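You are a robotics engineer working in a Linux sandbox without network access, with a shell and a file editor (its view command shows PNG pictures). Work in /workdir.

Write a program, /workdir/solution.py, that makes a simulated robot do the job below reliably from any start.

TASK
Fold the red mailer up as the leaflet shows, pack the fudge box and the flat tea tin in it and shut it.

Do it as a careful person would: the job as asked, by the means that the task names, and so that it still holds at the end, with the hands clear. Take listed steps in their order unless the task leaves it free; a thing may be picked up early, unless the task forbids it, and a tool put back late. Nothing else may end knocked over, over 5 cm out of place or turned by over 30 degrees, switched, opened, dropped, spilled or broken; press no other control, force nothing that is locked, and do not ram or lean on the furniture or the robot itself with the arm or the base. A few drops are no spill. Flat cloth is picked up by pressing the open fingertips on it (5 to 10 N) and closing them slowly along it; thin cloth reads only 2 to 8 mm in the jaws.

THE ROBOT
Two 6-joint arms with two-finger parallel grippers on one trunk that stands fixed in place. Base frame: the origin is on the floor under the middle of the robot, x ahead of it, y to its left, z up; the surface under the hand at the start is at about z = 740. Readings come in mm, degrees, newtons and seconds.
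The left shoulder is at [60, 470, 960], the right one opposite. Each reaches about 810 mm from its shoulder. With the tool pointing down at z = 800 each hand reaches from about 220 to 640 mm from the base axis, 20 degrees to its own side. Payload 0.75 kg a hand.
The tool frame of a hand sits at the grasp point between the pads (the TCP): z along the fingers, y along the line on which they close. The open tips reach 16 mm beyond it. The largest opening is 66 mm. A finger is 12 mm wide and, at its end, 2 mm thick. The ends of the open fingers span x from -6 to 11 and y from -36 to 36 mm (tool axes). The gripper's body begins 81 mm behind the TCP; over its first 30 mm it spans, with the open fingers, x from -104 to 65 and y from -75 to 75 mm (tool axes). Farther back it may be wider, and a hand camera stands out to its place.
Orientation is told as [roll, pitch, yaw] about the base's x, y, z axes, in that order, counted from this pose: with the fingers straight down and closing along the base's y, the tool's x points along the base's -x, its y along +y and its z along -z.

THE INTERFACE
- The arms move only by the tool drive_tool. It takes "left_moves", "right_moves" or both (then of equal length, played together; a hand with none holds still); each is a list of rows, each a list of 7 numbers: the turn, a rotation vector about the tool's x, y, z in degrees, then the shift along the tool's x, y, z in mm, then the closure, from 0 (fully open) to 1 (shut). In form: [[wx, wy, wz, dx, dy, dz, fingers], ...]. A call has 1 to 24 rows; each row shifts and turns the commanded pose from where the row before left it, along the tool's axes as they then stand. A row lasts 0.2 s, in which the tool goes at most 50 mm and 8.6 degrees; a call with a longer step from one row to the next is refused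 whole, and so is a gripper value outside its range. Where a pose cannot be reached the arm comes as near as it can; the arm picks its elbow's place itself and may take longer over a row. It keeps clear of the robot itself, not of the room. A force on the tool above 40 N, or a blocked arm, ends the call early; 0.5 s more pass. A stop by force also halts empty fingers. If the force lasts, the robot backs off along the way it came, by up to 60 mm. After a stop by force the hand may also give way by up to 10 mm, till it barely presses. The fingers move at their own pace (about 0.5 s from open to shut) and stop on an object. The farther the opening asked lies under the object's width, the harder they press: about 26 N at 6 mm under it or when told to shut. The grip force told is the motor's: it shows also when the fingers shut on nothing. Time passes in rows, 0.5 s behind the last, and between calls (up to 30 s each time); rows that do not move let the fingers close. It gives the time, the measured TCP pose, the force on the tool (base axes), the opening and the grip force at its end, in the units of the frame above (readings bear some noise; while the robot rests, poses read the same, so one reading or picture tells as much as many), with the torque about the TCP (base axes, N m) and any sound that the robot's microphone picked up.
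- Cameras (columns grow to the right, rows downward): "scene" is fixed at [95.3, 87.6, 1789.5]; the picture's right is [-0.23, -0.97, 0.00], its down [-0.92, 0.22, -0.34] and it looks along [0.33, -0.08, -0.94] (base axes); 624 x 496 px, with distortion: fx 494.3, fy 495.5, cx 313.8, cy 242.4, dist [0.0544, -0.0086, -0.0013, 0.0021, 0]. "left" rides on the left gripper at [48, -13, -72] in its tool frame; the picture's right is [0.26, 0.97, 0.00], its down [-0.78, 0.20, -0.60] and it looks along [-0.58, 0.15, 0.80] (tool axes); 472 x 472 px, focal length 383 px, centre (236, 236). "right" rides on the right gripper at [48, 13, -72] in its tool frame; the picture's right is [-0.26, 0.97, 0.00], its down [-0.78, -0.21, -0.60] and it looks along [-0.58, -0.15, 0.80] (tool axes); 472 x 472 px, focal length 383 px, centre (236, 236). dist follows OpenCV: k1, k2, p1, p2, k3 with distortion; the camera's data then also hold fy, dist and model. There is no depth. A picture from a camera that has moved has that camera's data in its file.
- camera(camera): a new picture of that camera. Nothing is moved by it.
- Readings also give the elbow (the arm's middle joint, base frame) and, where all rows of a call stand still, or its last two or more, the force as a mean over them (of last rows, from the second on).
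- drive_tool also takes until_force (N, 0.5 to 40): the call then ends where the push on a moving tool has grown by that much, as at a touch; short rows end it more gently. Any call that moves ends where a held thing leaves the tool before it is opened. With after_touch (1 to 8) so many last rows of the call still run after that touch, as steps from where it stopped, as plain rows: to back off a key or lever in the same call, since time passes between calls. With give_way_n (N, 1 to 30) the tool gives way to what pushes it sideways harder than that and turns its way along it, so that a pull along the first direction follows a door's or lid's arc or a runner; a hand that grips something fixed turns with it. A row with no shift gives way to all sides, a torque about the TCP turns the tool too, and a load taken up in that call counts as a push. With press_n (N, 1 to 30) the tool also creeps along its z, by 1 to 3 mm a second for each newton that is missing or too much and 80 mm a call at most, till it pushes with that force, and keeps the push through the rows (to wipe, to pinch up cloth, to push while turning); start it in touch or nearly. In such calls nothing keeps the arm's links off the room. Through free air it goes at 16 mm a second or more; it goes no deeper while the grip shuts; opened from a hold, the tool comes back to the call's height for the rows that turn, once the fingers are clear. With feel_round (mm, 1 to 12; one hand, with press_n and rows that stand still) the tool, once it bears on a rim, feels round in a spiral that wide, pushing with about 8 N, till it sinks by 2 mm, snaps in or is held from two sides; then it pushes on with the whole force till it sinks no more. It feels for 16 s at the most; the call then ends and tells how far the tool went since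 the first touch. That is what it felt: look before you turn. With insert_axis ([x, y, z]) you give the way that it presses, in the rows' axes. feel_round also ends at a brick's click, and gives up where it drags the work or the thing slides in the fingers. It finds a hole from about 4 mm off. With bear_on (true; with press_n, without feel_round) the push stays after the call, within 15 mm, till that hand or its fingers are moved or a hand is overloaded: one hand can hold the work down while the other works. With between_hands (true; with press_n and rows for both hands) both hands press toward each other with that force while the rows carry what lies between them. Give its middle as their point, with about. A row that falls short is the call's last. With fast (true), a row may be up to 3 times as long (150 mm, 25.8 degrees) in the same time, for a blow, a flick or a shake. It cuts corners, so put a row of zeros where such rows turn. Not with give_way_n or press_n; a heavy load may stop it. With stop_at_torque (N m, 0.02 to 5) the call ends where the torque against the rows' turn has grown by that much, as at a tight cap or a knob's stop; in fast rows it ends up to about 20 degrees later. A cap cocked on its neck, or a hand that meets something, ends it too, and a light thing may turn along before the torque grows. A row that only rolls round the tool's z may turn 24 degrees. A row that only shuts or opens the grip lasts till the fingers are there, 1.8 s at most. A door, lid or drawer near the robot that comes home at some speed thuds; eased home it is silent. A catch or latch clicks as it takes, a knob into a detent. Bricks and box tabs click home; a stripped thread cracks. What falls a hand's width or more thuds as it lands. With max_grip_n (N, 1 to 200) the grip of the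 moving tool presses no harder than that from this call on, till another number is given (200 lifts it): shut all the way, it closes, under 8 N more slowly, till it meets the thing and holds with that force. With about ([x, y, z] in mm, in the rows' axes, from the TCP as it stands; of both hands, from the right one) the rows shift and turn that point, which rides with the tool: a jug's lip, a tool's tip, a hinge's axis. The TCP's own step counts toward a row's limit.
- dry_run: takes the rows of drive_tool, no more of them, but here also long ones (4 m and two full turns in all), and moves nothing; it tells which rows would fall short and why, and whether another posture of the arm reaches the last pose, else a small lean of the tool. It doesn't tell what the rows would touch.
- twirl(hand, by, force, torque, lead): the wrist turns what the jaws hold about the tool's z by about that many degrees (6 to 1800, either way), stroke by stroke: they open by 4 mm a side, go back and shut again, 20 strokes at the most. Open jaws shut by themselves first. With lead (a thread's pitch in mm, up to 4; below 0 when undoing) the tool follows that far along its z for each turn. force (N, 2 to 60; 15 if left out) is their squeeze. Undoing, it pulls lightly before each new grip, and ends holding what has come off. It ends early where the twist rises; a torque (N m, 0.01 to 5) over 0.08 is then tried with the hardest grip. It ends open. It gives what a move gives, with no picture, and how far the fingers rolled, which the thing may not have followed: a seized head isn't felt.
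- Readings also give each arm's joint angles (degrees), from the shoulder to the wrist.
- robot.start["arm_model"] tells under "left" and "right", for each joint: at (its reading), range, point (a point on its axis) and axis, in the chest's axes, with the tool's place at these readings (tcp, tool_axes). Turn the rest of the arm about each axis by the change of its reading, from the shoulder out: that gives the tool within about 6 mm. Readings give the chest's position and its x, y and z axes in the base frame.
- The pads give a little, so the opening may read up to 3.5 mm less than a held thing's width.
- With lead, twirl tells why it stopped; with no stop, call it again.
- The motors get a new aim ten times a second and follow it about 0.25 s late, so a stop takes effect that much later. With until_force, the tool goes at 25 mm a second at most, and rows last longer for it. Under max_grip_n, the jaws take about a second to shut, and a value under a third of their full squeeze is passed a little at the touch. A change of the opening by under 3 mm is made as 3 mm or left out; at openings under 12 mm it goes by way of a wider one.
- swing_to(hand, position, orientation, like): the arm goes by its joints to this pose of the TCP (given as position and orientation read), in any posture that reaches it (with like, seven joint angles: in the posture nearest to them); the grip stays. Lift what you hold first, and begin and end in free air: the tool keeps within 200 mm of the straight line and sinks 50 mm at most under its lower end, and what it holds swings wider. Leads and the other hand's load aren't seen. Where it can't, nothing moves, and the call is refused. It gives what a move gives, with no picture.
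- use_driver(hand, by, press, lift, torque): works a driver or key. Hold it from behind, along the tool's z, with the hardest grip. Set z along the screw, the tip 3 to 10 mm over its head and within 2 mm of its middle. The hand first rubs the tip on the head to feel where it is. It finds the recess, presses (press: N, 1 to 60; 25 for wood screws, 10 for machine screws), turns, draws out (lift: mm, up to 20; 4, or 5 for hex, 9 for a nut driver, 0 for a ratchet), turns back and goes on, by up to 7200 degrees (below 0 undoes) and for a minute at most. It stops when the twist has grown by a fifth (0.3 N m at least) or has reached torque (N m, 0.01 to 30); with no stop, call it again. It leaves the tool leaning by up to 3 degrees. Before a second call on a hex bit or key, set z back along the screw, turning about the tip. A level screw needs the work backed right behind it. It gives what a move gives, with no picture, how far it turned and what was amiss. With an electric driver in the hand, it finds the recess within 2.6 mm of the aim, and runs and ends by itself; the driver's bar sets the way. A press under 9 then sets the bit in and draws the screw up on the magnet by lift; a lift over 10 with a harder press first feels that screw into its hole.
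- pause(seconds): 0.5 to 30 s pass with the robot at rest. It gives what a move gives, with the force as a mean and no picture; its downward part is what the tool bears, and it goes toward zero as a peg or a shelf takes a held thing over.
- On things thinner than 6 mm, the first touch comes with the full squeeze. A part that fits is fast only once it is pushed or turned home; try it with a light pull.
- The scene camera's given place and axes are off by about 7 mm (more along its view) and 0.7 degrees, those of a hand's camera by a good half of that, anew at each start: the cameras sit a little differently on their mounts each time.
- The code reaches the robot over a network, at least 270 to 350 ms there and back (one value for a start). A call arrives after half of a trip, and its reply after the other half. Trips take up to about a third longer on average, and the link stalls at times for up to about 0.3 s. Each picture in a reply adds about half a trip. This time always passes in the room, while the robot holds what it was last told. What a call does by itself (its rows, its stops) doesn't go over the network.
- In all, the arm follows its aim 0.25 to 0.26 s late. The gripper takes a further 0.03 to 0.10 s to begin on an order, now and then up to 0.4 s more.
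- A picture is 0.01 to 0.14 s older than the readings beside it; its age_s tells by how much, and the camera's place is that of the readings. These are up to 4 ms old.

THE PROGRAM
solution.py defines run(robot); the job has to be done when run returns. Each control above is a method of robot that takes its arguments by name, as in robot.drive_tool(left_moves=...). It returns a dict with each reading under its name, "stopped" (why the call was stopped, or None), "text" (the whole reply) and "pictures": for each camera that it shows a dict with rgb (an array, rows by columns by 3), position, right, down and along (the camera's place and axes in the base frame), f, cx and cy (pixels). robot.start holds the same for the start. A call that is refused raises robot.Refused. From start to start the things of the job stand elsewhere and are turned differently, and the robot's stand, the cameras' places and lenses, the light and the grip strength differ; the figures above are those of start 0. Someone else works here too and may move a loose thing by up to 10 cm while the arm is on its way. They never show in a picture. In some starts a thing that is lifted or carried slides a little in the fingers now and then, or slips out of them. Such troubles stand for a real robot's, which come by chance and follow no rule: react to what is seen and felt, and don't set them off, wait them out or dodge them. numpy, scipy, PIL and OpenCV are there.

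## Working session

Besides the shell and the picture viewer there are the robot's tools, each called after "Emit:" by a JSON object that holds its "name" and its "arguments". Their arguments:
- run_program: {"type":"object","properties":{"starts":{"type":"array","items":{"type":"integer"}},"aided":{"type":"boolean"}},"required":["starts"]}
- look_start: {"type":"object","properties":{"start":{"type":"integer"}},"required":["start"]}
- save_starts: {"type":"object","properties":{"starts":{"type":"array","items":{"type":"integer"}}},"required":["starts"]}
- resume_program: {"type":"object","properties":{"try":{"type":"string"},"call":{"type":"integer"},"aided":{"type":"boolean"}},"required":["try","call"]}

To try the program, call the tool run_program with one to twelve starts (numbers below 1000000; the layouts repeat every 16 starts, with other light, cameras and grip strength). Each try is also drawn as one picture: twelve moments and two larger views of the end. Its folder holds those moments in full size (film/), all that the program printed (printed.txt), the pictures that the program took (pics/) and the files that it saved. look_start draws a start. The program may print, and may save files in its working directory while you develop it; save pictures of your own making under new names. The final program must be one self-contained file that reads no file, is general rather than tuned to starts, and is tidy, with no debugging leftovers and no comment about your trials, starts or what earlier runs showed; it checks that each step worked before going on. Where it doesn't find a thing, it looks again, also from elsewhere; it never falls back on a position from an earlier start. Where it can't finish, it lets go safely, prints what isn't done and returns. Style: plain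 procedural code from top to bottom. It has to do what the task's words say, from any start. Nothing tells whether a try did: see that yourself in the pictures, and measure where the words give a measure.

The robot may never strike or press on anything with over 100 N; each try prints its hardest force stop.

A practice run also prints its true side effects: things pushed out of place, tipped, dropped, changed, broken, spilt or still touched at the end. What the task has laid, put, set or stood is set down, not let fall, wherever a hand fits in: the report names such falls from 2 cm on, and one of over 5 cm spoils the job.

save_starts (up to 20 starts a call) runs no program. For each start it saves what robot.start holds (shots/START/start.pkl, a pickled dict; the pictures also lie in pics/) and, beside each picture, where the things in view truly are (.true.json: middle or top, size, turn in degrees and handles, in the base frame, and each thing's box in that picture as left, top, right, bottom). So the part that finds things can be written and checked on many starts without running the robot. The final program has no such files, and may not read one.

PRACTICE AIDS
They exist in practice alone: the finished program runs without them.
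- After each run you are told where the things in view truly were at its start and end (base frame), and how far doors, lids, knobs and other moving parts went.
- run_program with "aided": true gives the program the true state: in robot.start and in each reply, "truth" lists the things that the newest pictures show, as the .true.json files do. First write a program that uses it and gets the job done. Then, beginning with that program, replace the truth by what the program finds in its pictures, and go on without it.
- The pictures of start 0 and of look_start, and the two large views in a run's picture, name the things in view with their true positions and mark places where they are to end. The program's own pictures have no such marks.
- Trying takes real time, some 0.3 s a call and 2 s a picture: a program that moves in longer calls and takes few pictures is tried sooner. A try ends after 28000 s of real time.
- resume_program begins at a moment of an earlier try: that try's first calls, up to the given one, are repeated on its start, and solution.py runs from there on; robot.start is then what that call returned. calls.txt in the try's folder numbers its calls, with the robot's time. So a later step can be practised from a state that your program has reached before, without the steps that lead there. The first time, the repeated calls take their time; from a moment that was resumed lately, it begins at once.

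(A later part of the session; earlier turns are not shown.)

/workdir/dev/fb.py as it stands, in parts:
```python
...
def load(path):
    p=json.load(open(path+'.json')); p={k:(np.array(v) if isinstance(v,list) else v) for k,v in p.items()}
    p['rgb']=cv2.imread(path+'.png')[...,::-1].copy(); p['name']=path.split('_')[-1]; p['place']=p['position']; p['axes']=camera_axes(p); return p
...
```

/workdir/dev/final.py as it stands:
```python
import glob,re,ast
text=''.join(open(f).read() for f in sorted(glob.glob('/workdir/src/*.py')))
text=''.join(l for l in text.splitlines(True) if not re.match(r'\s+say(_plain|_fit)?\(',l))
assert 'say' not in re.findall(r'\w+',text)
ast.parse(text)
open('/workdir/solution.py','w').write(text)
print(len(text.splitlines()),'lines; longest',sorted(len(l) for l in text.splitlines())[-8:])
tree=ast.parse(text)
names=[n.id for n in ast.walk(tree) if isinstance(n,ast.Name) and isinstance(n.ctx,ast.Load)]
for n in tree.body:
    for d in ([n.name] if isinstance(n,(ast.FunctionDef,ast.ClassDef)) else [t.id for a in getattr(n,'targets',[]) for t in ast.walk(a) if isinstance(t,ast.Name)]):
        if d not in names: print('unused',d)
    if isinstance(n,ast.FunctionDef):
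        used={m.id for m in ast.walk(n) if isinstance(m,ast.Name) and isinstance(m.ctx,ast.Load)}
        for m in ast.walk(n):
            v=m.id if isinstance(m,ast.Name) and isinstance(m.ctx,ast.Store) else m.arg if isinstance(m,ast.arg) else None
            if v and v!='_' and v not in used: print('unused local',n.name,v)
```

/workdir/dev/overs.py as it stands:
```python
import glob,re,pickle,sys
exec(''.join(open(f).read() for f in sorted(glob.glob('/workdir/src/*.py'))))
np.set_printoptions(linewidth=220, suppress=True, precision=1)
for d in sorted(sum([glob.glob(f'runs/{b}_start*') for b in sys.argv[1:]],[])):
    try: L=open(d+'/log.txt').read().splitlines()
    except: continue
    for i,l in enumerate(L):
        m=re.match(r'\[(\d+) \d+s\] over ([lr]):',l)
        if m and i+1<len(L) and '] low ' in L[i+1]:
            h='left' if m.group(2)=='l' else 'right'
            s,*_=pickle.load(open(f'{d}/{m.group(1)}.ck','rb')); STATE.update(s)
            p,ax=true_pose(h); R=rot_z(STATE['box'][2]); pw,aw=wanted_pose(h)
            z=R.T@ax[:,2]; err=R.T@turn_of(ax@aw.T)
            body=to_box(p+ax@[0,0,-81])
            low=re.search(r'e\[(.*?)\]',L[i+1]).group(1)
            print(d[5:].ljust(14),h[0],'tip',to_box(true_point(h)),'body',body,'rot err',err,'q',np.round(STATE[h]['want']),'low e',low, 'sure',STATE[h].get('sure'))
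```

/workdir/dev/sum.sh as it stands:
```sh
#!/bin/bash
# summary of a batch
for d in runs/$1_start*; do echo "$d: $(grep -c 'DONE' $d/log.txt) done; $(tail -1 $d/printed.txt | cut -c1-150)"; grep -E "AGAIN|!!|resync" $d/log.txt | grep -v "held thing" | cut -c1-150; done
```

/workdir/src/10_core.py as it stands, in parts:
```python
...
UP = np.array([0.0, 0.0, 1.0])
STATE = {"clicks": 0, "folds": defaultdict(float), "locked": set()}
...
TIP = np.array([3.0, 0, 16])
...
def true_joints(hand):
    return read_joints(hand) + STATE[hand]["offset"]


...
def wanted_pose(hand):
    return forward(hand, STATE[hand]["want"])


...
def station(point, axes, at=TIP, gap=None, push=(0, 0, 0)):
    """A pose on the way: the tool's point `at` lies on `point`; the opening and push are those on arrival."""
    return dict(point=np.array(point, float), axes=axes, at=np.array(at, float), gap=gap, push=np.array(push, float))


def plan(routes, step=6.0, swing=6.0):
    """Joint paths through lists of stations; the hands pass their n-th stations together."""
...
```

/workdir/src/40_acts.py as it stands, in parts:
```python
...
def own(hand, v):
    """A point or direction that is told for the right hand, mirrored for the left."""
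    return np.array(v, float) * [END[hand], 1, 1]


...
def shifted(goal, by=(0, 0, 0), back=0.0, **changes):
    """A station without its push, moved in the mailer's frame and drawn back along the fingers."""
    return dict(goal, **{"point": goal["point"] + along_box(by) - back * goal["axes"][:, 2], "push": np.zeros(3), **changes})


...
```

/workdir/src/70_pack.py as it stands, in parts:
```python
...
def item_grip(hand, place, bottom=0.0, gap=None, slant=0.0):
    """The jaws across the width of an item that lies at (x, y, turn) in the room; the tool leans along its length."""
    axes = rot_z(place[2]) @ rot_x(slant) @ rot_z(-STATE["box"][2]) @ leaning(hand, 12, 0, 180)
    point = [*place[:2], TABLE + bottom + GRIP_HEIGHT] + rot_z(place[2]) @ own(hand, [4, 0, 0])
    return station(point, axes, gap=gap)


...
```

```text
start 3006: the program ran to its end; ended at 1668 s after 608 calls; force stops 0; side effects: none; picture: runs/095_start3006/film.png
truly, at the start (base frame, mm): red mailer middle [375.0, 67.0, 741.0], turned -101.0 degrees; fudge box middle [428.0, 331.0, 748.0], turned 9.0 degrees; red mailer inside top [379.0, 67.0, 743.0], turned -101.0 degrees; flat tea tin middle [418.0, -258.0, 748.0], turned -52.0 degrees; red mailer left outer wall middle [397.0, 183.0, 741.0], turned to -0.0 degrees (shut 90.0, open 0.0); red mailer left wall top middle [403.0, 215.0, 741.0], turned to -0.0 degrees (shut 90.0, open 0.0); red mailer left front ear middle [317.0, 188.0, 741.0], turned to -0.0 degrees (shut 90.0, open 0.0); red mailer left inner wall middle [408.0, 246.0, 741.0], turned to -0.0 degrees (shut 90.0, open 0.0); red mailer left back ear middle [472.0, 158.0, 741.0], turned to 0.0 degrees (shut 90.0, open 0.0); red mailer front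 wall middle [296.0, 82.0, 741.0], turned to 0.0 degrees (shut 90.0, open 0.0); red mailer back wall middle [454.0, 52.0, 741.0], turned to -0.0 degrees (shut 90.0, open 0.0); red mailer left lid wing middle [550.0, 134.0, 741.0], turned to 0.0 degrees (shut 90.0, open 0.0); red mailer lid middle [532.0, 38.0, 741.0], turned to -0.0 degrees (shut 90.0, open 0.0); red mailer right front ear middle [277.0, -24.0, 741.0], turned to -0.0 degrees (shut 90.0, open 0.0); red mailer right outer wall middle [353.0, -48.0, 741.0], turned to -0.0 degrees (shut 90.0, open 0.0); red mailer right inner wall middle [341.0, -111.0, 741.0], turned to -0.0 degrees (shut 90.0, open 0.0)
truly, at the end (base frame, mm): red mailer left wall top middle [390.0, 88.0, 799.0], turned to 94.3 degrees (shut 90.0, open 0.0); red mailer right wall top middle [382.0, -83.0, 799.0], turned to 92.7 degrees (shut 90.0, open 0.0); red mailer left outer wall middle [391.0, 91.0, 771.0], turned to 89.5 degrees (shut 90.0, open 0.0); red mailer right outer wall middle [382.0, -86.0, 771.0], turned to 89.5 degrees (shut 90.0, open 0.0); red mailer left lid wing middle [391.0, 80.0, 776.0], turned to 88.9 degrees (shut 90.0, open 0.0); red mailer right lid wing middle [384.0, -75.0, 776.0], turned to 88.9 degrees (shut 90.0, open 0.0); red mailer left inner wall middle [390.0, 84.0, 771.0], turned to 85.0 degrees (shut 90.0, open 0.0); red mailer right inner wall middle [383.0, -79.0, 771.0], turned to 86.6 degrees (shut 90.0, open 0.0); red mailer lid middle [387.0, 2.0, 797.0], turned to 91.4 degrees (shut 90.0, open 0.0); red mailer front wall middle [335.0, 5.0, 770.0], turned to 89.2 degrees (shut 90.0, open 0.0); red mailer tuck flap middle [338.0, 5.0, 769.0], turned to 88.2 degrees (shut 90.0, open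 0.0); red mailer back wall middle [437.0, 0.0, 771.0], turned to 91.2 degrees (shut 90.0, open 0.0)
truly, parts that move: red mailer left outer wall turns from 90 (shut) to 0 (open) degrees: -0 at the start, -2.9 to 90.5 on the way, 89.5 at the end; red mailer left wall top turns from 90 (shut) to 0 (open) degrees: -0 at the start, -0.3 to 98.7 on the way, 94.3 at the end; red mailer left front ear turns from 90 (shut) to 0 (open) degrees: -0 at the start, -26.3 to 167.9 on the way, 89.4 at the end; red mailer left inner wall turns from 90 (shut) to 0 (open) degrees: -0 at the start, -0 to 109.1 on the way, 85 at the end; red mailer left back ear turns from 90 (shut) to 0 (open) degrees: 0 at the start, -23.3 to 162.6 on the way, 89.4 at the end; red mailer front wall turns from 90 (shut) to 0 (open) degrees: 0 at the start, 0 to 146 on the way, 89.2 at the end; red mailer back wall turns from 90 (shut) to 0 (open) degrees: -0 at the start, -0 to 144.9 on the way, 91.2 at the end; red mailer left lid wing turns from 90 (shut) to 0 (open) degrees: 0 at the start, -0.5 to 159.9 on the way, 88.9 at the end
Not yet done: packing the fudge box, since the fudge box is no longer where it was.
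The mailer is folded, packed and shut.

start 3007: the program ran to its end; ended at 1614 s after 592 calls; force stops 0; side effects: none; picture: runs/095_start3007/film.png
truly, at the start (base frame, mm): red mailer middle [369.0, -40.0, 741.0], turned -163.0 degrees; fudge box middle [386.0, 332.0, 748.0], turned -158.0 degrees; red mailer inside top [370.0, -44.0, 743.0], turned -163.0 degrees; flat tea tin middle [349.0, -436.0, 748.0], turned -16.0 degrees; red mailer lid middle [416.0, -192.0, 741.0], turned to -0.0 degrees (shut 90.0, open 0.0); red mailer right lid wing middle [322.0, -221.0, 741.0], turned to 0.0 degrees (shut 90.0, open 0.0); red mailer back wall middle [392.0, -117.0, 741.0], turned to -0.0 degrees (shut 90.0, open 0.0); red mailer right back ear middle [289.0, -147.0, 741.0], turned to 0.0 degrees (shut 90.0, open 0.0); red mailer tuck flap middle [438.0, -264.0, 741.0], turned to -0.0 degrees (shut 90.0, open 0.0); red mailer front wall middle [345.0, 37.0, 741.0], turned to 0.0 degrees (shut 90.0, open 0.0); red mailer left lid wing middle [509.0, -164.0, 741.0], turned to 0.0 degrees (shut 90.0, open 0.0); red mailer left front ear middle [448.0, 67.0, 741.0], turned to -0.0 degrees (shut 90.0, open 0.0); red mailer left back ear middle [495.0, -84.0, 741.0], turned to 0.0 degrees (shut 90.0, open 0.0); red mailer right outer wall middle [256.0, -74.0, 741.0], turned to -0.0 degrees (shut 90.0, open 0.0); red mailer right front ear middle [243.0, 4.0, 741.0], turned to -0.0 degrees (shut 90.0, open 0.0); red mailer right wall top middle [225.0, -84.0, 741.0], turned to -0.0 degrees (shut 90.0, open 0.0)
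truly, at the end (base frame, mm): red mailer right wall top middle [389.0, -90.0, 799.0], turned to 93.0 degrees (shut 90.0, open 0.0); red mailer left wall top middle [384.0, 80.0, 799.0], turned to 91.8 degrees (shut 90.0, open 0.0); red mailer right outer wall middle [389.0, -94.0, 771.0], turned to 89.5 degrees (shut 90.0, open 0.0); red mailer right lid wing middle [390.0, -83.0, 776.0], turned to 88.9 degrees (shut 90.0, open 0.0); red mailer right inner wall middle [389.0, -87.0, 771.0], turned to 86.2 degrees (shut 90.0, open 0.0); red mailer left outer wall middle [384.0, 83.0, 771.0], turned to 89.5 degrees (shut 90.0, open 0.0); red mailer left lid wing middle [386.0, 72.0, 776.0], turned to 88.9 degrees (shut 90.0, open 0.0); red mailer left inner wall middle [384.0, 76.0, 771.0], turned to 87.4 degrees (shut 90.0, open 0.0); red mailer lid middle [387.0, -5.0, 797.0], turned to 91.3 degrees (shut 90.0, open 0.0); red mailer front wall middle [335.0, -7.0, 770.0], turned to 89.2 degrees (shut 90.0, open 0.0); red mailer tuck flap middle [338.0, -7.0, 769.0], turned to 88.2 degrees (shut 90.0, open 0.0); red mailer back wall middle [438.0, -4.0, 771.0], turned to 91.2 degrees (shut 90.0, open 0.0)
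truly, parts that move: red mailer lid turns from 90 (shut) to 0 (open) degrees: -0 at the start, -23.8 to 91.4 on the way, 91.3 at the end; red mailer right lid wing turns from 90 (shut) to 0 (open) degrees: 0 at the start, -0.3 to 166.5 on the way, 88.9 at the end; red mailer back wall turns from 90 (shut) to 0 (open) degrees: -0 at the start, -0 to 145 on the way, 91.2 at the end; red mailer right back ear turns from 90 (shut) to 0 (open) degrees: 0 at the start, -31 to 162 on the way, 89.4 at the end; red mailer tuck flap turns from 90 (shut) to 0 (open) degrees: -0 at the start, -0 to 121.1 on the way, 88.2 at the end; red mailer front wall turns from 90 (shut) to 0 (open) degrees: 0 at the start, 0 to 146 on the way, 89.2 at the end; red mailer left lid wing turns from 90 (shut) to 0 (open) degrees: 0 at the start, -0.4 to 162.8 on the way, 88.9 at the end; red mailer left front ear turns from 90 (shut) to 0 (open) degrees: -0 at the start, -26.3 to 168.7 on the way, 89.4 at the end
The mailer is folded, packed and shut.

start 3008: the program ran to its end; ended at 1877 s after 685 calls; force stops 1, the hardest at 40 N; side effects: none; picture: runs/095_start3008/film.png
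truly, at the start (base frame, mm): red mailer middle [405.0, -6.0, 741.0], turned 131.0 degrees; fudge box middle [398.0, 407.0, 748.0], turned -116.0 degrees; red mailer inside top [402.0, -9.0, 743.0], turned 131.0 degrees; flat tea tin middle [391.0, -290.0, 748.0], turned 57.0 degrees; red mailer right inner wall middle [287.0, 131.0, 741.0], turned to -0.0 degrees (shut 90.0, open 0.0); red mailer right wall top middle [307.0, 107.0, 741.0], turned to -0.0 degrees (shut 90.0, open 0.0); red mailer right outer wall middle [328.0, 83.0, 741.0], turned to -0.0 degrees (shut 90.0, open 0.0); red mailer right front ear middle [395.0, 127.0, 741.0], turned to -0.0 degrees (shut 90.0, open 0.0); red mailer right back ear middle [275.0, 24.0, 741.0], turned to 0.0 degrees (shut 90.0, open 0.0); red mailer lid middle [285.0, -110.0, 741.0], turned to -0.0 degrees (shut 90.0, open 0.0); red mailer front wall middle [466.0, 47.0, 741.0], turned to 0.0 degrees (shut 90.0, open 0.0); red mailer right lid wing middle [220.0, -36.0, 741.0], turned to 0.0 degrees (shut 90.0, open 0.0); red mailer back wall middle [344.0, -59.0, 741.0], turned to -0.0 degrees (shut 90.0, open 0.0); red mailer tuck flap middle [228.0, -159.0, 741.0], turned to -0.0 degrees (shut 90.0, open 0.0); red mailer left lid wing middle [348.0, -185.0, 741.0], turned to 0.0 degrees (shut 90.0, open 0.0); red mailer left back ear middle [416.0, -139.0, 741.0], turned to 0.0 degrees (shut 90.0, open 0.0)
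truly, at the end (base frame, mm): red mailer right wall top middle [383.0, -92.0, 799.0], turned to 93.4 degrees (shut 90.0, open 0.0); red mailer left wall top middle [385.0, 79.0, 799.0], turned to 92.9 degrees (shut 90.0, open 0.0); red mailer right outer wall middle [383.0, -95.0, 771.0], turned to 89.5 degrees (shut 90.0, open 0.0); red mailer left outer wall middle [385.0, 82.0, 771.0], turned to 89.5 degrees (shut 90.0, open 0.0); red mailer right lid wing middle [384.0, -84.0, 776.0], turned to 88.9 degrees (shut 90.0, open 0.0); red mailer left lid wing middle [386.0, 71.0, 776.0], turned to 88.9 degrees (shut 90.0, open 0.0); red mailer right inner wall middle [383.0, -88.0, 771.0], turned to 85.9 degrees (shut 90.0, open 0.0); red mailer left inner wall middle [385.0, 75.0, 771.0], turned to 86.4 degrees (shut 90.0, open 0.0); red mailer lid middle [384.0, -6.0, 797.0], turned to 91.4 degrees (shut 90.0, open 0.0); red mailer front wall middle [332.0, -6.0, 770.0], turned to 89.3 degrees (shut 90.0, open 0.0); red mailer tuck flap middle [335.0, -6.0, 769.0], turned to 88.1 degrees (shut 90.0, open 0.0); red mailer back wall middle [435.0, -7.0, 771.0], turned to 91.1 degrees (shut 90.0, open 0.0)
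truly, parts that move: red mailer right inner wall turns from 90 (shut) to 0 (open) degrees: -0 at the start, -0 to 109.6 on the way, 85.9 at the end; red mailer right wall top turns from 90 (shut) to 0 (open) degrees: -0 at the start, -0 to 94.3 on the way, 93.4 at the end; red mailer right outer wall turns from 90 (shut) to 0 (open) degrees: -0 at the start, -0.1 to 91.1 on the way, 89.5 at the end; red mailer right front ear turns from 90 (shut) to 0 (open) degrees: -0 at the start, -26.2 to 165 on the way, 89.4 at the end; red mailer right back ear turns from 90 (shut) to 0 (open) degrees: 0 at the start, -31.8 to 166.5 on the way, 89.4 at the end; red mailer lid turns from 90 (shut) to 0 (open) degrees: -0 at the start, -24.3 to 91.5 on the way, 91.4 at the end; red mailer front wall turns from 90 (shut) to 0 (open) degrees: 0 at the start, -0.1 to 146.3 on the way, 89.3 at the end; red mailer right lid wing turns from 90 (shut) to 0 (open) degrees: 0 at the start, -2 to 162.4 on the way, 88.9 at the end
The flat mailer has stuck on its way.
The mailer is folded, packed and shut.

start 3009: the program ran to its end; ended at 1747 s after 621 calls; force stops 0; side effects: none; picture: runs/095_start3009/film.png
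truly, at the start (base frame, mm): red mailer middle [337.0, 51.0, 741.0], turned -102.0 degrees; fudge box middle [276.0, 298.0, 748.0], turned -10.0 degrees; red mailer inside top [341.0, 50.0, 743.0], turned -102.0 degrees; flat tea tin middle [333.0, -232.0, 748.0], turned 34.0 degrees; red mailer right outer wall middle [312.0, -64.0, 741.0], turned to -0.0 degrees (shut 90.0, open 0.0); red mailer right wall top middle [305.0, -95.0, 741.0], turned to -0.0 degrees (shut 90.0, open 0.0); red mailer right back ear middle [391.0, -70.0, 741.0], turned to 0.0 degrees (shut 90.0, open 0.0); red mailer right inner wall middle [299.0, -126.0, 741.0], turned to -0.0 degrees (shut 90.0, open 0.0); red mailer right front ear middle [237.0, -37.0, 741.0], turned to -0.0 degrees (shut 90.0, open 0.0); red mailer right lid wing middle [472.0, -78.0, 741.0], turned to 0.0 degrees (shut 90.0, open 0.0); red mailer back wall middle [416.0, 34.0, 741.0], turned to -0.0 degrees (shut 90.0, open 0.0); red mailer front wall middle [258.0, 68.0, 741.0], turned to 0.0 degrees (shut 90.0, open 0.0); red mailer lid middle [493.0, 18.0, 741.0], turned to -0.0 degrees (shut 90.0, open 0.0); red mailer left wall top middle [368.0, 198.0, 741.0], turned to -0.0 degrees (shut 90.0, open 0.0); red mailer left inner wall middle [375.0, 229.0, 741.0], turned to -0.0 degrees (shut 90.0, open 0.0); red mailer left outer wall middle [361.0, 166.0, 741.0], turned to -0.0 degrees (shut 90.0, open 0.0)
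truly, at the end (base frame, mm): red mailer left wall top middle [368.0, 82.0, 799.0], turned to 92.9 degrees (shut 90.0, open 0.0); red mailer right wall top middle [372.0, -88.0, 799.0], turned to 93.1 degrees (shut 90.0, open 0.0); red mailer left outer wall middle [368.0, 85.0, 771.0], turned to 89.5 degrees (shut 90.0, open 0.0); red mailer right outer wall middle [372.0, -92.0, 771.0], turned to 89.5 degrees (shut 90.0, open 0.0); red mailer left lid wing middle [369.0, 74.0, 776.0], turned to 88.9 degrees (shut 90.0, open 0.0); red mailer right lid wing middle [373.0, -81.0, 776.0], turned to 88.9 degrees (shut 90.0, open 0.0); red mailer left inner wall middle [368.0, 78.0, 771.0], turned to 86.4 degrees (shut 90.0, open 0.0); red mailer right inner wall middle [372.0, -85.0, 771.0], turned to 86.2 degrees (shut 90.0, open 0.0); red mailer lid middle [370.0, -3.0, 797.0], turned to 91.3 degrees (shut 90.0, open 0.0); red mailer front wall middle [318.0, -4.0, 770.0], turned to 89.2 degrees (shut 90.0, open 0.0); red mailer tuck flap middle [321.0, -4.0, 770.0], turned to 88.3 degrees (shut 90.0, open 0.0); red mailer back wall middle [421.0, -2.0, 771.0], turned to 91.3 degrees (shut 90.0, open 0.0)
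truly, parts that move: red mailer right outer wall turns from 90 (shut) to 0 (open) degrees: -0 at the start, -0.1 to 91 on the way, 89.5 at the end; red mailer right wall top turns from 90 (shut) to 0 (open) degrees: -0 at the start, -0 to 95 on the way, 93.1 at the end; red mailer right back ear turns from 90 (shut) to 0 (open) degrees: 0 at the start, -31.2 to 163.2 on the way, 89.4 at the end; red mailer right inner wall turns from 90 (shut) to 0 (open) degrees: -0 at the start, -0 to 112.6 on the way, 86.2 at the end; red mailer right front ear turns from 90 (shut) to 0 (open) degrees: -0 at the start, -26.2 to 166.6 on the way, 89.4 at the end; red mailer right lid wing turns from 90 (shut) to 0 (open) degrees: 0 at the start, -0.4 to 161.7 on the way, 88.9 at the end; red mailer back wall turns from 90 (shut) to 0 (open) degrees: -0 at the start, -0 to 145.3 on the way, 91.3 at the end; red mailer front wall turns from 90 (shut) to 0 (open) degrees: 0 at the start, 0 to 146.4 on the way, 89.2 at the end
Not yet done: packing the flat tea tin.
The mailer is folded, packed and shut.

start 3010: the program ran to its end; ended at 1681 s after 617 calls; force stops 0; side effects: none; picture: runs/095_start3010/film.png
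truly, at the start (base frame, mm): red mailer middle [398.0, -40.0, 741.0], turned -17.0 degrees; fudge box middle [325.0, 394.0, 748.0], turned 12.0 degrees; red mailer inside top [399.0, -36.0, 743.0], turned -17.0 degrees; flat tea tin middle [418.0, -249.0, 748.0], turned 36.0 degrees; red mailer left back ear middle [318.0, 67.0, 741.0], turned to 0.0 degrees (shut 90.0, open 0.0); red mailer left lid wing middle [350.0, 141.0, 741.0], turned to 0.0 degrees (shut 90.0, open 0.0); red mailer left wall top middle [254.0, 3.0, 741.0], turned to -0.0 degrees (shut 90.0, open 0.0); red mailer left inner wall middle [224.0, 12.0, 741.0], turned to -0.0 degrees (shut 90.0, open 0.0); red mailer left outer wall middle [285.0, -6.0, 741.0], turned to -0.0 degrees (shut 90.0, open 0.0); red mailer left front ear middle [272.0, -85.0, 741.0], turned to -0.0 degrees (shut 90.0, open 0.0); red mailer front wall middle [375.0, -117.0, 741.0], turned to 0.0 degrees (shut 90.0, open 0.0); red mailer back wall middle [421.0, 37.0, 741.0], turned to -0.0 degrees (shut 90.0, open 0.0); red mailer lid middle [444.0, 113.0, 741.0], turned to -0.0 degrees (shut 90.0, open 0.0); red mailer tuck flap middle [466.0, 185.0, 741.0], turned to -0.0 degrees (shut 90.0, open 0.0); red mailer right front ear middle [478.0, -147.0, 741.0], turned to -0.0 degrees (shut 90.0, open 0.0); red mailer right lid wing middle [538.0, 85.0, 741.0], turned to 0.0 degrees (shut 90.0, open 0.0)
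truly, at the end (base frame, mm): red mailer left wall top middle [374.0, 87.0, 799.0], turned to 92.8 degrees (shut 90.0, open 0.0); red mailer right wall top middle [382.0, -83.0, 799.0], turned to 92.5 degrees (shut 90.0, open 0.0); red mailer left outer wall middle [374.0, 91.0, 771.0], turned to 89.5 degrees (shut 90.0, open 0.0); red mailer left lid wing middle [375.0, 80.0, 776.0], turned to 88.9 degrees (shut 90.0, open 0.0); red mailer left inner wall middle [374.0, 84.0, 771.0], turned to 86.5 degrees (shut 90.0, open 0.0); red mailer right outer wall middle [383.0, -86.0, 771.0], turned to 89.5 degrees (shut 90.0, open 0.0); red mailer right lid wing middle [383.0, -75.0, 776.0], turned to 89.2 degrees (shut 90.0, open 0.0); red mailer right inner wall middle [382.0, -79.0, 771.0], turned to 86.8 degrees (shut 90.0, open 0.0); red mailer lid middle [378.0, 2.0, 797.0], turned to 91.3 degrees (shut 90.0, open 0.0); red mailer back wall middle [429.0, 5.0, 771.0], turned to 91.3 degrees (shut 90.0, open 0.0); red mailer tuck flap middle [329.0, 0.0, 770.0], turned to 88.3 degrees (shut 90.0, open 0.0); red mailer front wall middle [326.0, 0.0, 770.0], turned to 89.2 degrees (shut 90.0, open 0.0)
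truly, parts that move: red mailer left back ear turns from 90 (shut) to 0 (open) degrees: 0 at the start, -23.2 to 160.9 on the way, 89.4 at the end; red mailer left lid wing turns from 90 (shut) to 0 (open) degrees: 0 at the start, -1.9 to 166.8 on the way, 88.9 at the end; red mailer left wall top turns from 90 (shut) to 0 (open) degrees: -0 at the start, -3.8 to 94.9 on the way, 92.8 at the end; red mailer left inner wall turns from 90 (shut) to 0 (open) degrees: -0 at the start, -0 to 109.9 on the way, 86.5 at the end; red mailer left outer wall turns from 90 (shut) to 0 (open) degrees: -0 at the start, -2.8 to 90.5 on the way, 89.5 at the end; red mailer left front ear turns from 90 (shut) to 0 (open) degrees: -0 at the start, -25.1 to 166.7 on the way, 89.4 at the end; red mailer front wall turns from 90 (shut) to 0 (open) degrees: 0 at the start, 0 to 145.7 on the way, 89.2 at the end; red mailer back wall turns from 90 (shut) to 0 (open) degrees: -0 at the start, -0.1 to 144.9 on the way, 91.3 at the end
The mailer is folded, packed and shut.

start 3011: the program ran to its end; ended at 1661 s after 620 calls; force stops 0; side effects: none; picture: runs/095_start3011/film.png
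truly, at the start (base frame, mm): red mailer middle [381.0, 89.0, 741.0], turned -154.0 degrees; fudge box middle [421.0, 300.0, 748.0], turned -4.0 degrees; red mailer inside top [383.0, 85.0, 743.0], turned -154.0 degrees; flat tea tin middle [393.0, -224.0, 748.0], turned 11.0 degrees; red mailer front wall middle [346.0, 161.0, 741.0], turned to 0.0 degrees (shut 90.0, open 0.0); red mailer left front ear middle [442.0, 207.0, 741.0], turned to -0.0 degrees (shut 90.0, open 0.0); red mailer right back ear middle [320.0, -30.0, 741.0], turned to 0.0 degrees (shut 90.0, open 0.0); red mailer right front ear middle [250.0, 112.0, 741.0], turned to -0.0 degrees (shut 90.0, open 0.0); red mailer right wall top middle [247.0, 22.0, 741.0], turned to -0.0 degrees (shut 90.0, open 0.0); red mailer right outer wall middle [276.0, 37.0, 741.0], turned to -0.0 degrees (shut 90.0, open 0.0); red mailer right inner wall middle [218.0, 8.0, 741.0], turned to -0.0 degrees (shut 90.0, open 0.0); red mailer left outer wall middle [486.0, 141.0, 741.0], turned to -0.0 degrees (shut 90.0, open 0.0); red mailer right lid wing middle [364.0, -98.0, 741.0], turned to 0.0 degrees (shut 90.0, open 0.0); red mailer left wall top middle [515.0, 155.0, 741.0], turned to -0.0 degrees (shut 90.0, open 0.0); red mailer back wall middle [417.0, 16.0, 741.0], turned to -0.0 degrees (shut 90.0, open 0.0); red mailer left inner wall middle [544.0, 169.0, 741.0], turned to -0.0 degrees (shut 90.0, open 0.0)
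truly, at the end (base frame, mm): red mailer right wall top middle [384.0, -86.0, 799.0], turned to 93.6 degrees (shut 90.0, open 0.0); red mailer left wall top middle [377.0, 85.0, 799.0], turned to 93.1 degrees (shut 90.0, open 0.0); red mailer right outer wall middle [384.0, -89.0, 771.0], turned to 89.5 degrees (shut 90.0, open 0.0); red mailer left outer wall middle [377.0, 88.0, 771.0], turned to 89.5 degrees (shut 90.0, open 0.0); red mailer right lid wing middle [385.0, -78.0, 776.0], turned to 88.9 degrees (shut 90.0, open 0.0); red mailer right inner wall middle [384.0, -82.0, 771.0], turned to 85.6 degrees (shut 90.0, open 0.0); red mailer left lid wing middle [378.0, 77.0, 776.0], turned to 88.9 degrees (shut 90.0, open 0.0); red mailer left inner wall middle [377.0, 81.0, 771.0], turned to 86.2 degrees (shut 90.0, open 0.0); red mailer lid middle [381.0, 0.0, 797.0], turned to 91.3 degrees (shut 90.0, open 0.0); red mailer front wall middle [329.0, -3.0, 770.0], turned to 89.2 degrees (shut 90.0, open 0.0); red mailer tuck flap middle [332.0, -2.0, 770.0], turned to 88.2 degrees (shut 90.0, open 0.0); red mailer back wall middle [431.0, 2.0, 771.0], turned to 91.2 degrees (shut 90.0, open 0.0)
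truly, parts that move: red mailer front wall turns from 90 (shut) to 0 (open) degrees: 0 at the start, 0 to 146 on the way, 89.2 at the end; red mailer left front ear turns from 90 (shut) to 0 (open) degrees: -0 at the start, -26.2 to 167.1 on the way, 89.4 at the end; red mailer right back ear turns from 90 (shut) to 0 (open) degrees: 0 at the start, -30.8 to 161.3 on the way, 89.4 at the end; red mailer right front ear turns from 90 (shut) to 0 (open) degrees: -0 at the start, -25.8 to 165.7 on the way, 89.4 at the end; red mailer right wall top turns from 90 (shut) to 0 (open) degrees: -0 at the start, -0.5 to 95.1 on the way, 93.6 at the end; red mailer right outer wall turns from 90 (shut) to 0 (open) degrees: -0 at the start, -0.1 to 90.8 on the way, 89.5 at the end; red mailer right inner wall turns from 90 (shut) to 0 (open) degrees: -0 at the start, -0.1 to 110.6 on the way, 85.6 at the end; red mailer left outer wall turns from 90 (shut) to 0 (open) degrees: -0 at the start, -3.9 to 90.5 on the way, 89.5 at the end
The mailer is folded, packed and shut.
```

```bash
cd /workdir && rm -rf src_095 && cp -r src src_095 && python3 dev/final.py && cp solution.py final_095.py && dev/sum.sh 095 | cut -c1-130; python3 dev/overs.py 095 | awk '{print $1,$2,$(NF-5),$(NF-4),$(NF-3),$(NF-2)}' | paste - - - ; grep -n "DONE packing the fudge" -A45 runs/095_start3009/log.txt | cut -c1-140 | tail -36
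```

```text
1921 lines; longest [130, 130, 131, 132, 132, 133, 133, 135]
unused run
runs/095_start3000: 13 done; The mailer is folded, packed and shut.
runs/095_start3001: 13 done; The mailer is folded, packed and shut.
runs/095_start3002: 13 done; The mailer is folded, packed and shut.
   !! 85 stopped in row 2 (right hand): the force on the tool passed its limit at 40 N (the readings are from after the stop); the
runs/095_start3003: 13 done; The mailer is folded, packed and shut.
runs/095_start3004: 13 done; The mailer is folded, packed and shut.
runs/095_start3005: 13 done; The mailer is folded, packed and shut.
runs/095_start3006: 13 done; The mailer is folded, packed and shut.
[422 1141s] AGAIN packing the fudge box the fudge box is no longer where it was | 
runs/095_start3007: 13 done; The mailer is folded, packed and shut.
runs/095_start3008: 13 done; The mailer is folded, packed and shut.
   !! 117 stopped in row 3 (right hand): the force on the tool passed its limit at 40 N (the readings are from after the stop); th
runs/095_start3009: 13 done; The mailer is folded, packed and shut.
[479 1342s] resync r:[ 490.2 -239.   269.2] e[ 196.6 -227.6   17.4] F[0. 4. 2.] | 
[486 1345s] AGAIN packing the flat tea tin None | 
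runs/095_start3010: 13 done; The mailer is folded, packed and shut.
[490 1329s] resync r:[298.3 -23.7 239.6] e[ -0.3  -2.6 -12.2] F[-0.  0.  1.] | 
runs/095_start3011: 13 done; The mailer is folded, packed and shut.
095_start3000 l e -0.9 -4.5 -0.7	095_start3000 r e 0.9 -1.2 -0.1	095_start3001 l e 1.9 -2.1 -1.4
095_start3001 r e 1.8 -1. -0.9	095_start3002 l e 1.9 -2.1 -1.9	095_start3002 r e -0.6 -1.1 -0.3
095_start3003 l e -0.4 -1.6 -2.3	095_start3003 r e 0.9 -0.2 0.1	095_start3004 l e 1.1 -0.9 -2.
095_start3004 r e 3.1 1.3 -2.2	095_start3005 l e 1.4 -2.3 0.5	095_start3005 r e -1.6 0.6 -4.4
095_start3006 l e 1.1 -2. -1.9	095_start3006 r e 1.8 -1.9 0.4	095_start3007 l e -0.6 -1.4 -1.9
095_start3007 r e 0.7 -1.2 -0.7	095_start3008 l e -1.2 -2.2 0.8	095_start3008 r e 0.5 -0.7 -2.7
095_start3009 l e 0.6 -3.2 -3.7	095_start3009 r e 396.3 -37.9 9.	095_start3009 r e 1.7 -0.6 -0.
095_start3010 l e 0.5 -1.1 -2.4	095_start3010 r e 0.1 -1.2 0.7	095_start3011 l e -0.6 -3.2 -0.5
095_start3011 r e -0.1 -1.3 -0.4		
186-   ** 461 flat  right top 757.0 0.85 [ 336.6 -385.4  190.9]
187-[462 1300s] above r:[387.8 -56.3  35.1] e[ 2.2 -3.8 -0.9] F[-0.  0.  2.] | 
188-   ** 463 flat  right top 757.0 0.87 [ 337.5 -386.1   10.9]
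189-[464 1304s] around r:[384.1 -49.9   6.7] e[ 0.2 -0.4  0.7] F[0. 1. 1.] | 
190-[465 1306s] grip 52.8 r:[384.2 -50.    6.5] e[ 0.3 -0.5  0.5] F[ 0. -0.  5.] | 
191-[467 1310s] front r:[360.7 -56.   94.4] e[356.7 -12.5   4.4] F[ 1. -2.  0.] | 
192-[468 1312s] over r:[392.  -48.2  89.9] e[388.  -37.7  14.9] F[-0. -0. -3.] | 
193-[469 1315s] low r:[400.3 -39.4  51. ] e[396.3 -37.9   9. ] F[-1.  1.  1.] | 
194-[471 1318s] down r:[400.7 -45.6  26.3] e[396.7 -47.1   0.3] F[-1.  0.  2.] | 
195-[472 1320s] open r:[400.8 -46.7  25.2] e[396.8 -48.2  -0.8] F[-0.  0.  1.] | 
196-[479 1342s] resync r:[ 490.2 -239.   269.2] e[ 196.6 -227.6   17.4] F[0. 4. 2.] | 
197-   ~~ 483 agree 0.84 box [378.6   0.8 -89.1] LID=-10
198-   ** 484 fudge scene top 760.0 0.84 [376.7  -0.5 450.5]
199-   ** 484 flat  scene top 777.0 0.56 [374.3   4.3  90.7]
200-   ** 485 fudge left top 760.0 0.77 [376.6  -3.9 450.1]
201-   ** 485 flat  left top 777.0 0.65 [376.1  14.5  90.7]
202-   ** 486 fudge right top 760.0 0.75 [369.3   9.   91.1]
203-   ** 486 flat  right top 777.0 0.66 [368.7 -12.6  91. ]
204-[486 1345s] AGAIN packing the flat tea tin None | 
205-   ** 487 fudge scene top 760.0 0.84 [376.7  -0.5 450.5]
206-   ** 487 flat  scene top 777.0 0.56 [374.3   4.1  90.6]
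207-   ** 488 fudge left top 760.0 0.77 [376.5  -3.4 450.3]
208-   ** 488 flat  left top 777.0 0.64 [376.   14.9 450.6]
209-   ** 489 fudge right top 760.0 0.75 [368.1   8.3  91. ]
210-   ** 489 flat  right top 777.0 0.66 [367.6 -13.3 451.1]
211-   ** 492 flat  scene top 757.0 0.93 [ 342.5 -403.8  199. ]
212-[496 1385s] hold l:[-82.3  -3.3  63.7] e[ 2.  -1.1 -0.8] F[-2.  2. 24.] | 
213-   ~~ 499 agree 0.82 box [378.4   0.3 -88.8] 
214-   ** 501 flat  right top 757.0 0.95 [ 341.3 -403.9  198.7]
215-[502 1402s] above r:[402.8 -43.4  34.6] e[ 0.7 -2.  -1.4] F[-0.  1.  1.] | 
216-   ** 503 flat  right top 757.0 0.94 [ 341.6 -404.3  378.8]
217-[504 1406s] around r:[402.3 -40.7   4.9] e[ 0.7 -0.8 -1.1] F[ 0. -2.  1.] | 
218-[505 1407s] grip 52.8 r:[402.1 -40.3   4.7] e[ 0.5 -0.5 -1.3] F[ 0. -1.  2.] | 
219-[508 1417s] front r:[  6.8 -44.5  88.5] e[ 2.8 -1.  -1.5] F[ 4. -2. -0.] | 
220-[509 1419s] over r:[  5.4 -10.2  76.7] e[1.4 0.3 1.7] F[-2.  2. -1.] | 
221-[510 1422s] low r:[ 5.7 -2.1 42. ] e[ 1.7 -0.6 -0. ] F[ 4. -3. -0.] | 
```

```bash
cd /workdir && sed -n '55,91p' src/65_items.py; grep -B3 -A4 "!!.*force" runs/095_start3008/log.txt runs/095_start3002/log.txt -h | cut -c1-170; cat src/45_place.py | sed -n 1,75p
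```

```text
        a, b = detail(there, weight, 1.0), detail(wanted, weight, 1.0)
        return (a * b).sum() / np.sqrt((a * a).sum() * (b * b).sum() + 1e-9) * min(1, 2 * weight.mean())

    points = grid(reach[0] + 58, reach[1] + 58, 2.0) + middle[:2]
    view, found = detail(*seen(points), 2.0), []
    for yaw in range(0, 360, 8):
        u, v = np.moveaxis(grid(58, 58, 1.0) @ rot_z(yaw)[:2, :2], -1, 0)
        template = gaussian_filter(item_look(name, u, v, ground), (1, 1, 0))[::2, ::2]
        template = detail(template, np.ones(template.shape[:2]), 2.0)
        _, score, _, (column, row) = cv2.minMaxLoc(cv2.matchTemplate(view, template, cv2.TM_CCOEFF_NORMED))
        found.append((score, *points[row + 29, column + 29], yaw))
    places = grid(SIZES[name][0] // 2 + margin, SIZES[name][1] // 2 + margin, 1.0)
    wanted = gaussian_filter(item_look(name, places[..., 0], places[..., 1], ground), (1, 1, 0))
    starts = [np.add(place[1:], [0, 0, half]) for place in sorted(found)[-3:] for half in (0, 180)]
    best = min((minimize(lambda place: -likeness(place), start, method="Nelder-Mead",
                         options=dict(initial_simplex=start + 3 * np.eye(4, 3), xatol=0.2, fatol=1)) for start in starts),
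               key=lambda result: result.fun)
    return -best.fun, best.x


def find_item(picture, name, middle=(400, 0), reach=(260, 620), least=0.56):
    """The place and turn of an item on the table, or None."""
    likeness, place = match_item(picture, name, middle, reach, TABLE + SIZES[name][2])
    return place if likeness > least else None


def is_packed(robot, name):
    """Whether an item is seen to lie uppermost in the mailer, between its walls."""
    for camera in ("scene", *SIDE):
        picture = look(robot, camera)
        found = {each: match_item(picture, each, STATE["box"], (50, 50), TABLE + BOTTOMS[each] + SIZES[each][2], RED, 3)
                 for each in SIZES}
        likeness, place = found[name]
        if likeness > 0.64 and likeness == max(each[0] for each in found.values()):
            half = np.abs(rot_z(place[2] - STATE["box"][2])[:2, :2]) @ SIZES[name][:2] / 2
            return np.all(np.abs(to_box([*place[:2], TABLE])[:2]) + half < [83, 54])
    return False
   ~~ 114 agree 0.86 box [ 386.7   69.7 -169.8] 
[115 259s] drag 0.0 0.0 l:[-52.5 -25.6   4.7] e[ 1.8 -1.8  0.9] F[-6.  4.  6.] r:[ 66.7 182.5   4.9] e[1.  1.3 1.1] F[-6. -1.  6.] | 
[116 261s] drag 0.0 0.0 l:[-35.8 -21.7   4.7] e[ 3.7 -2.1  1. ] F[-6.  1.  7.] r:[ 84.5 188.    4.8] e[3.9 2.4 1. ] F[-6. -1.  9.] | 
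   !! 117 stopped in row 3 (right hand): the force on the tool passed its limit at 40 N (the readings are from after the stop); the commanded pose is now the me
[117 262s] shoved l:[-29.9 -27.7   5.2] e[ 0.1 -0.1  0.2] F[ 2. -3.  0.] r:[ 74.4 186.3   7.4] e[0.2 0.  0.3] F[-1. -0.  1.] | 
   ~~ 128 agree 0.82 box [ 363.1   60.4 -166.3] 
   ~~ 135 agree 0.86 box [ 364.    61.8 -166.3] 
[136 309s] drag 0.1 0.0 l:[-28.9 -78.7   4. ] e[ 1.4 -2.9  0.3] F[ 1. -7. 16.] r:[ 62.4 136.8   5. ] e[3.2 0.1 1.2] F[-4. -5.  6.] | 
--
[82 182s] drag 0.0 2.2 l:[-77.3 -54.6   5.1] e[ 0.9 -2.2  1.3] F[1. 7. 7.] r:[104.9  -6.2   4.7] e[2.  4.6 0.9] F[ 7.  5. 16.] | 
[83 183s] drag 0.0 2.0 l:[-90.1 -69.8   4.8] e[-0.4 -1.2  1.1] F[0. 5. 8.] r:[ 92.9 -22.1   4.9] e[1.4 5.  1.1] F[ 8.  7. 18.] | 
[84 184s] drag 0.0 2.4 l:[-102.2  -85.9    4.6] e[-1.1 -1.   0.9] F[0. 6. 7.] r:[ 80.7 -39.    5. ] e[0.6 4.3 1.2] F[ 7.  6. 15.] | 
   !! 85 stopped in row 2 (right hand): the force on the tool passed its limit at 40 N (the readings are from after the stop); the commanded pose is now the me
[85 186s] shoved l:[-105.5  -87.9   10.9] e[ 0.3 -0.2  0.3] F[ 1. -4.  1.] r:[ 75.8 -43.6   7. ] e[0.  0.1 0.2] F[-1. -0. -0.] | 
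   ~~ 96 agree 0.86 box [ 356.9  -18.1 -136.3] 
   ~~ 103 agree 0.90 box [ 357.3  -17.3 -136.4] 
[104 233s] drag 0.1 0.0 l:[-117.8    6.8    4.9] e[2.2 0.2 1.1] F[1. 7. 7.] r:[64.  73.1  4.5] e[2.9 3.2 0.8] F[ 8.  3. 18.] | 


# ---------------------------------------------------------------- bringing the mailer into place

BLANK_PLACE = np.array([333.0, 10, -77])
TRAY_PLACE = np.array([380.0, 0, -90])
BLANK_MIDDLE = np.array([0.0, 40, CARD])
PRESS_SPOTS = np.array([(s * x, y, CARD) for s in (1, -1) for x, y in (
    (118, 15), (65, -28), (35, -80), (65, 80), (55, 135), (20, 150), (55, 180), (20, 15))])


def shove_routes(spots, goal):
    """The ways of two fingertips that first shift the blank and then turn it about its middle."""
    box, middle = STATE["box"], to_room(BLANK_MIDDLE, goal)
    change = wrap(goal[2] - box[2])
    poses = [(to_room(BLANK_MIDDLE), box[2])] + [(middle, box[2] + k * change) for k in np.linspace(0, 1, int(abs(change) / 6) + 2)]
    return {hand: np.array([centre + rot_z(yaw) @ (point - BLANK_MIDDLE) for centre, yaw in poses]) for hand, point in spots.items()}


def shove_merit(spots, goal):
    """How well two fingertips keep apart, within easy reach, and clear of the robot's platform and the leaflet."""
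    routes = shove_routes(spots, goal)
    both = np.vstack(list(routes.values()))
    reach = max(np.linalg.norm((points - shoulder(hand))[:, :2], axis=1).max() for hand, points in routes.items())
    return min((routes["left"] - routes["right"])[:, 1].min() - 90, 4 * (both[:, 0].min() - 250), 4 * (485 - both[:, 0].max()),
               3 * (610 - reach))


def drag(robot, paths):
    """Follows paths bit by bit; a fingertip that is pushed ahead digs in, so it presses less as its load grows."""
    eased = {hand: 0.0 for hand in paths}
    for first in range(0, len(paths["left"]), 2):
        for hand in paths:
            eased[hand] = np.clip(eased[hand] + 0.25 * (np.linalg.norm(force_on(hand)) - 19), 0, 8)
        follow(robot, {hand: [(q, gap, push + eased[hand] * UP) for q, gap, push in path[first:first + 2]]
                       for hand, path in paths.items()}, rest=0)
        say(f"drag {eased['left']:.1f} {eased['right']:.1f}", SIDE)


def shove(robot, goal):
    """Presses two fingertips on the flat card and slides it to a new place and turn."""
    spots = max(({"left": a, "right": b} for a in PRESS_SPOTS for b in PRESS_SPOTS), key=lambda pair: shove_merit(pair, goal))
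    routes, before = {}, STATE["box"]
    for hand, points in shove_routes(spots, goal).items():
        axes = frame([-0.1, -0.45 * SIDE[hand], -1], [-1, 0, 0])
        drags = np.diff(points, axis=0, prepend=points[:1])
        routes[hand] = [station(point, axes, leading_corner(axes), 0.0, 5 * drag / (np.linalg.norm(drag) + 2) - 8 * UP)
                        for point, drag in zip(points, drags)]
        travel(robot, hand, shifted(routes[hand][0], 80 * UP))
    move(robot, {hand: [shifted(routes[hand][0], 12 * UP)] for hand in SIDE}, step=15, rest=0)
    move(robot, {hand: [shifted(routes[hand][0]), routes[hand][0]] for hand in SIDE}, step=4)
    survey(robot, [])
    if lies_at(before, [14, 14, 8]):
        paths = plan(routes, step=10)
        try:
            drag(robot, paths)
            STATE["box"] = goal
        except Failed:
            print("The flat mailer has stuck on its way.")
    say("shoved", SIDE)
    lift_off(robot, SIDE, 80)
    watch(robot, SIDE)


def carried(goal, box):
    """A station as it would be with the mailer at another place and turn."""
    return dict(goal, point=to_room(to_box(goal["point"]), box), axes=rot_z(box[2] - STATE["box"][2]) @ goal["axes"])


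def carry(robot, goal):
    """Takes the mailer by its front wall and slides it to a new place and turn."""
    hand = "left" if STATE["box"][1] > 30 else "right"
    pivot, up, _ = crease("front", STATE["folds"])
    grip = spot(pivot + own(hand, [32, 0, 0]) + 41 * up, leaning(hand, 12, -40, 180), gap=26.0)
    travel(robot, hand, shifted(grip, 70 * UP))
```

```bash
cd /workdir && cat > dev/j.py <<'EOF'
import glob,re,pickle,sys
exec(''.join(open(f).read() for f in sorted(glob.glob('/workdir/src/*.py'))))
np.set_printoptions(linewidth=220, suppress=True, precision=1)
for n in (462,465,467,468,469,472,479,502,505,508):
    s,*_=pickle.load(open(f'runs/095_start3009/{n}.ck','rb')); STATE.update(s); h='right'
    print(n,'want',STATE[h]['want'],'true',true_joints(h),'offset',STATE[h]['offset'])
    if n==467: print(STATE['reply']['text'][:900])
s,*_=pickle.load(open(f'runs/095_start3009/465.ck','rb')); STATE.update(s)
goal = shifted(item_grip(h, STATE["box"], 18.5), [0, 1.5, 0]); front = shifted(goal, [0, -45, 84 - 18.5])
p,ax=wanted_pose(h); g=station(p+ax@TIP,ax)
for q,_,_ in plan({h:[shifted(g,90*UP),shifted(front, own(h, [170, 0, 6])), front]},20,8)[h]: print(q)
EOF
python3 dev/j.py
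```

```text
462 want [  18.3    6.9  144.8   -5.4   16.4 -167.6] true [  18.1    6.9  144.8   -5.    17.6 -168.3] offset [ 0.9  0.2 -0.4 -1.2 -2.  -0.8]
465 want [  18.5   14.3  144.4   -9.5    9.5 -163.2] true [  18.3   14.2  144.3   -7.8    9.8 -165.4] offset [ 0.9  0.2 -0.4 -1.2 -2.  -0.8]
467 want [ 56.6  36.8  77.7   8.2  55.9 141.6] true [  22.8   -3.9  140.5   -1.7   32.3 -175.4] offset [ 0.9  0.2 -0.4 -1.2 -2.  -0.8]
clock: 1309.7
left_position: [362.3, 85.5, 811.5]
left_orientation: [-31.2, 25.8, 37.4]
left_wrist_force: [1.5, 0.1, 24.2]
left_ft_torque: [-0.19, -0.09, -0.01]
left_grip_width: 0.0
left_grasp_force: 26.0
left_joint angles: [40.7, 29.2, 0.0, 110.0, 69.5, 30.3, 26.3]
left_elbow: [209.9, 339.9, 1193.0]
right_position: [315.2, -368.5, 847.6]
right_orientation: [-0.5, 8.9, -163.1]
right_wrist_force: [-2.1, -1.3, 0.2]
right_ft_torque: [0.01, -0.04, -0.05]
right_grip_width: 52.8
right_grasp_force: 32.9
right_joint angles: [21.9, -4.0, 0.0, 140.8, -0.5, 34.3, -174.7]
right_elbow: [96.0, -455.9, 1263.1]
right hand out of reach, approached as far as the arm can: row 3 (row 3: joint 6 at its end (1 is at the shoulder); short by 3.0 mm and 4.0 degrees)
right joints allow a turn about the tool's z of: [350.0, 0.0]
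chest position: [-0.2, -0.0, 960.0]
chest axes: [[1.0, 0.0, 0.0003], [0.0, 1.0, 0.0001
468 want [ 57.9  37.2  81.3  -5.8  44.5 149.1] true [  26.6   -2.   141.1  -26.5   34.4 -153.9] offset [ 0.9  0.2 -0.4 -1.2 -2.  -0.8]
469 want [ 55.   43.1  76.3   2.   46.8 142.1] true [  18.2    5.   142.8  -17.7   21.1 -166.8] offset [ 0.9  0.2 -0.4 -1.2 -2.  -0.8]
472 want [ 52.5  47.8  70.2   9.3  53.  136.5] true [  15.8   10.   143.6   -9.4   16.  -175.6] offset [ 0.9  0.2 -0.4 -1.2 -2.  -0.8]
479 want [ 22.  -4. 106.  14.  72. -82.] true [  93.4  -73.3  144.1  -26.4  119.  -119.2] offset [ 0.9  0.2 -0.4 -1.2 -2.  -0.8]
502 want [ 14.1  19.4 122.7  -1.3  49.9  -3.7] true [ 14.   19.7 122.7  -1.2  50.1  -3.8] offset [ 0.9  0.2 -0.4 -1.2 -2.  -0.8]
505 want [ 14.1  24.5 122.5  -1.4  44.9  -3.6] true [ 14.1  24.8 122.4  -1.5  45.   -3.6] offset [ 0.9  0.2 -0.4 -1.2 -2.  -0.8]
508 want [ 56.5  36.7  77.7   8.2  55.9 141.4] true [ 56.5  36.4  78.6   8.2  55.5 141.3] offset [ 0.9  0.2 -0.4 -1.2 -2.  -0.8]
[  18.5   10.1  144.3   -6.6   13.8 -166.2]
[  18.5    6.   144.    -5.    18.2 -167.8]
[  18.5    2.2  143.3   -4.1   22.7 -168.8]
[  18.5   -1.5  142.4   -3.4   27.2 -169.5]
[  18.5   -4.8  141.3   -3.    31.6 -170. ]
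[  21.3   -3.8  140.1   -1.2   31.7 -176. ]
[ 23.9  -2.5 138.6   0.6  32.  177.9]
[ 26.4  -1.1 136.8   2.5  32.4 171.6]
[ 28.7   0.5 134.8   4.3  33.  165.3]
[ 30.8   2.2 132.5   6.1  33.9 158.8]
[ 32.9   4.1 129.9   7.7  35.  152.4]
[ 34.8   6.1 127.1   9.2  36.4 146. ]
[ 36.6   8.3 124.   10.5  38.  139.8]
[ 38.4  10.6 120.6  11.5  39.9 133.7]
[ 40.   13.  116.9  12.4  42.  127.7]
[ 41.6  15.5 112.9  13.   44.4 121.9]
[ 43.8  17.5 109.9  12.5  45.  124.5]
[ 45.7  19.6 106.7  11.9  45.8 127.1]
[ 47.6  21.7 103.3  11.3  46.7 129.5]
[ 49.4  23.9  99.7  10.7  47.8 131.7]
[ 51.   26.2  95.9  10.2  49.1 133.9]
[ 52.5  28.7  91.8   9.6  50.5 136. ]
[ 53.9  31.2  87.4   9.1  52.1 137.9]
[ 55.3  33.9  82.7   8.6  53.9 139.8]
[ 56.6  36.8  77.7   8.2  55.9 141.6]
```

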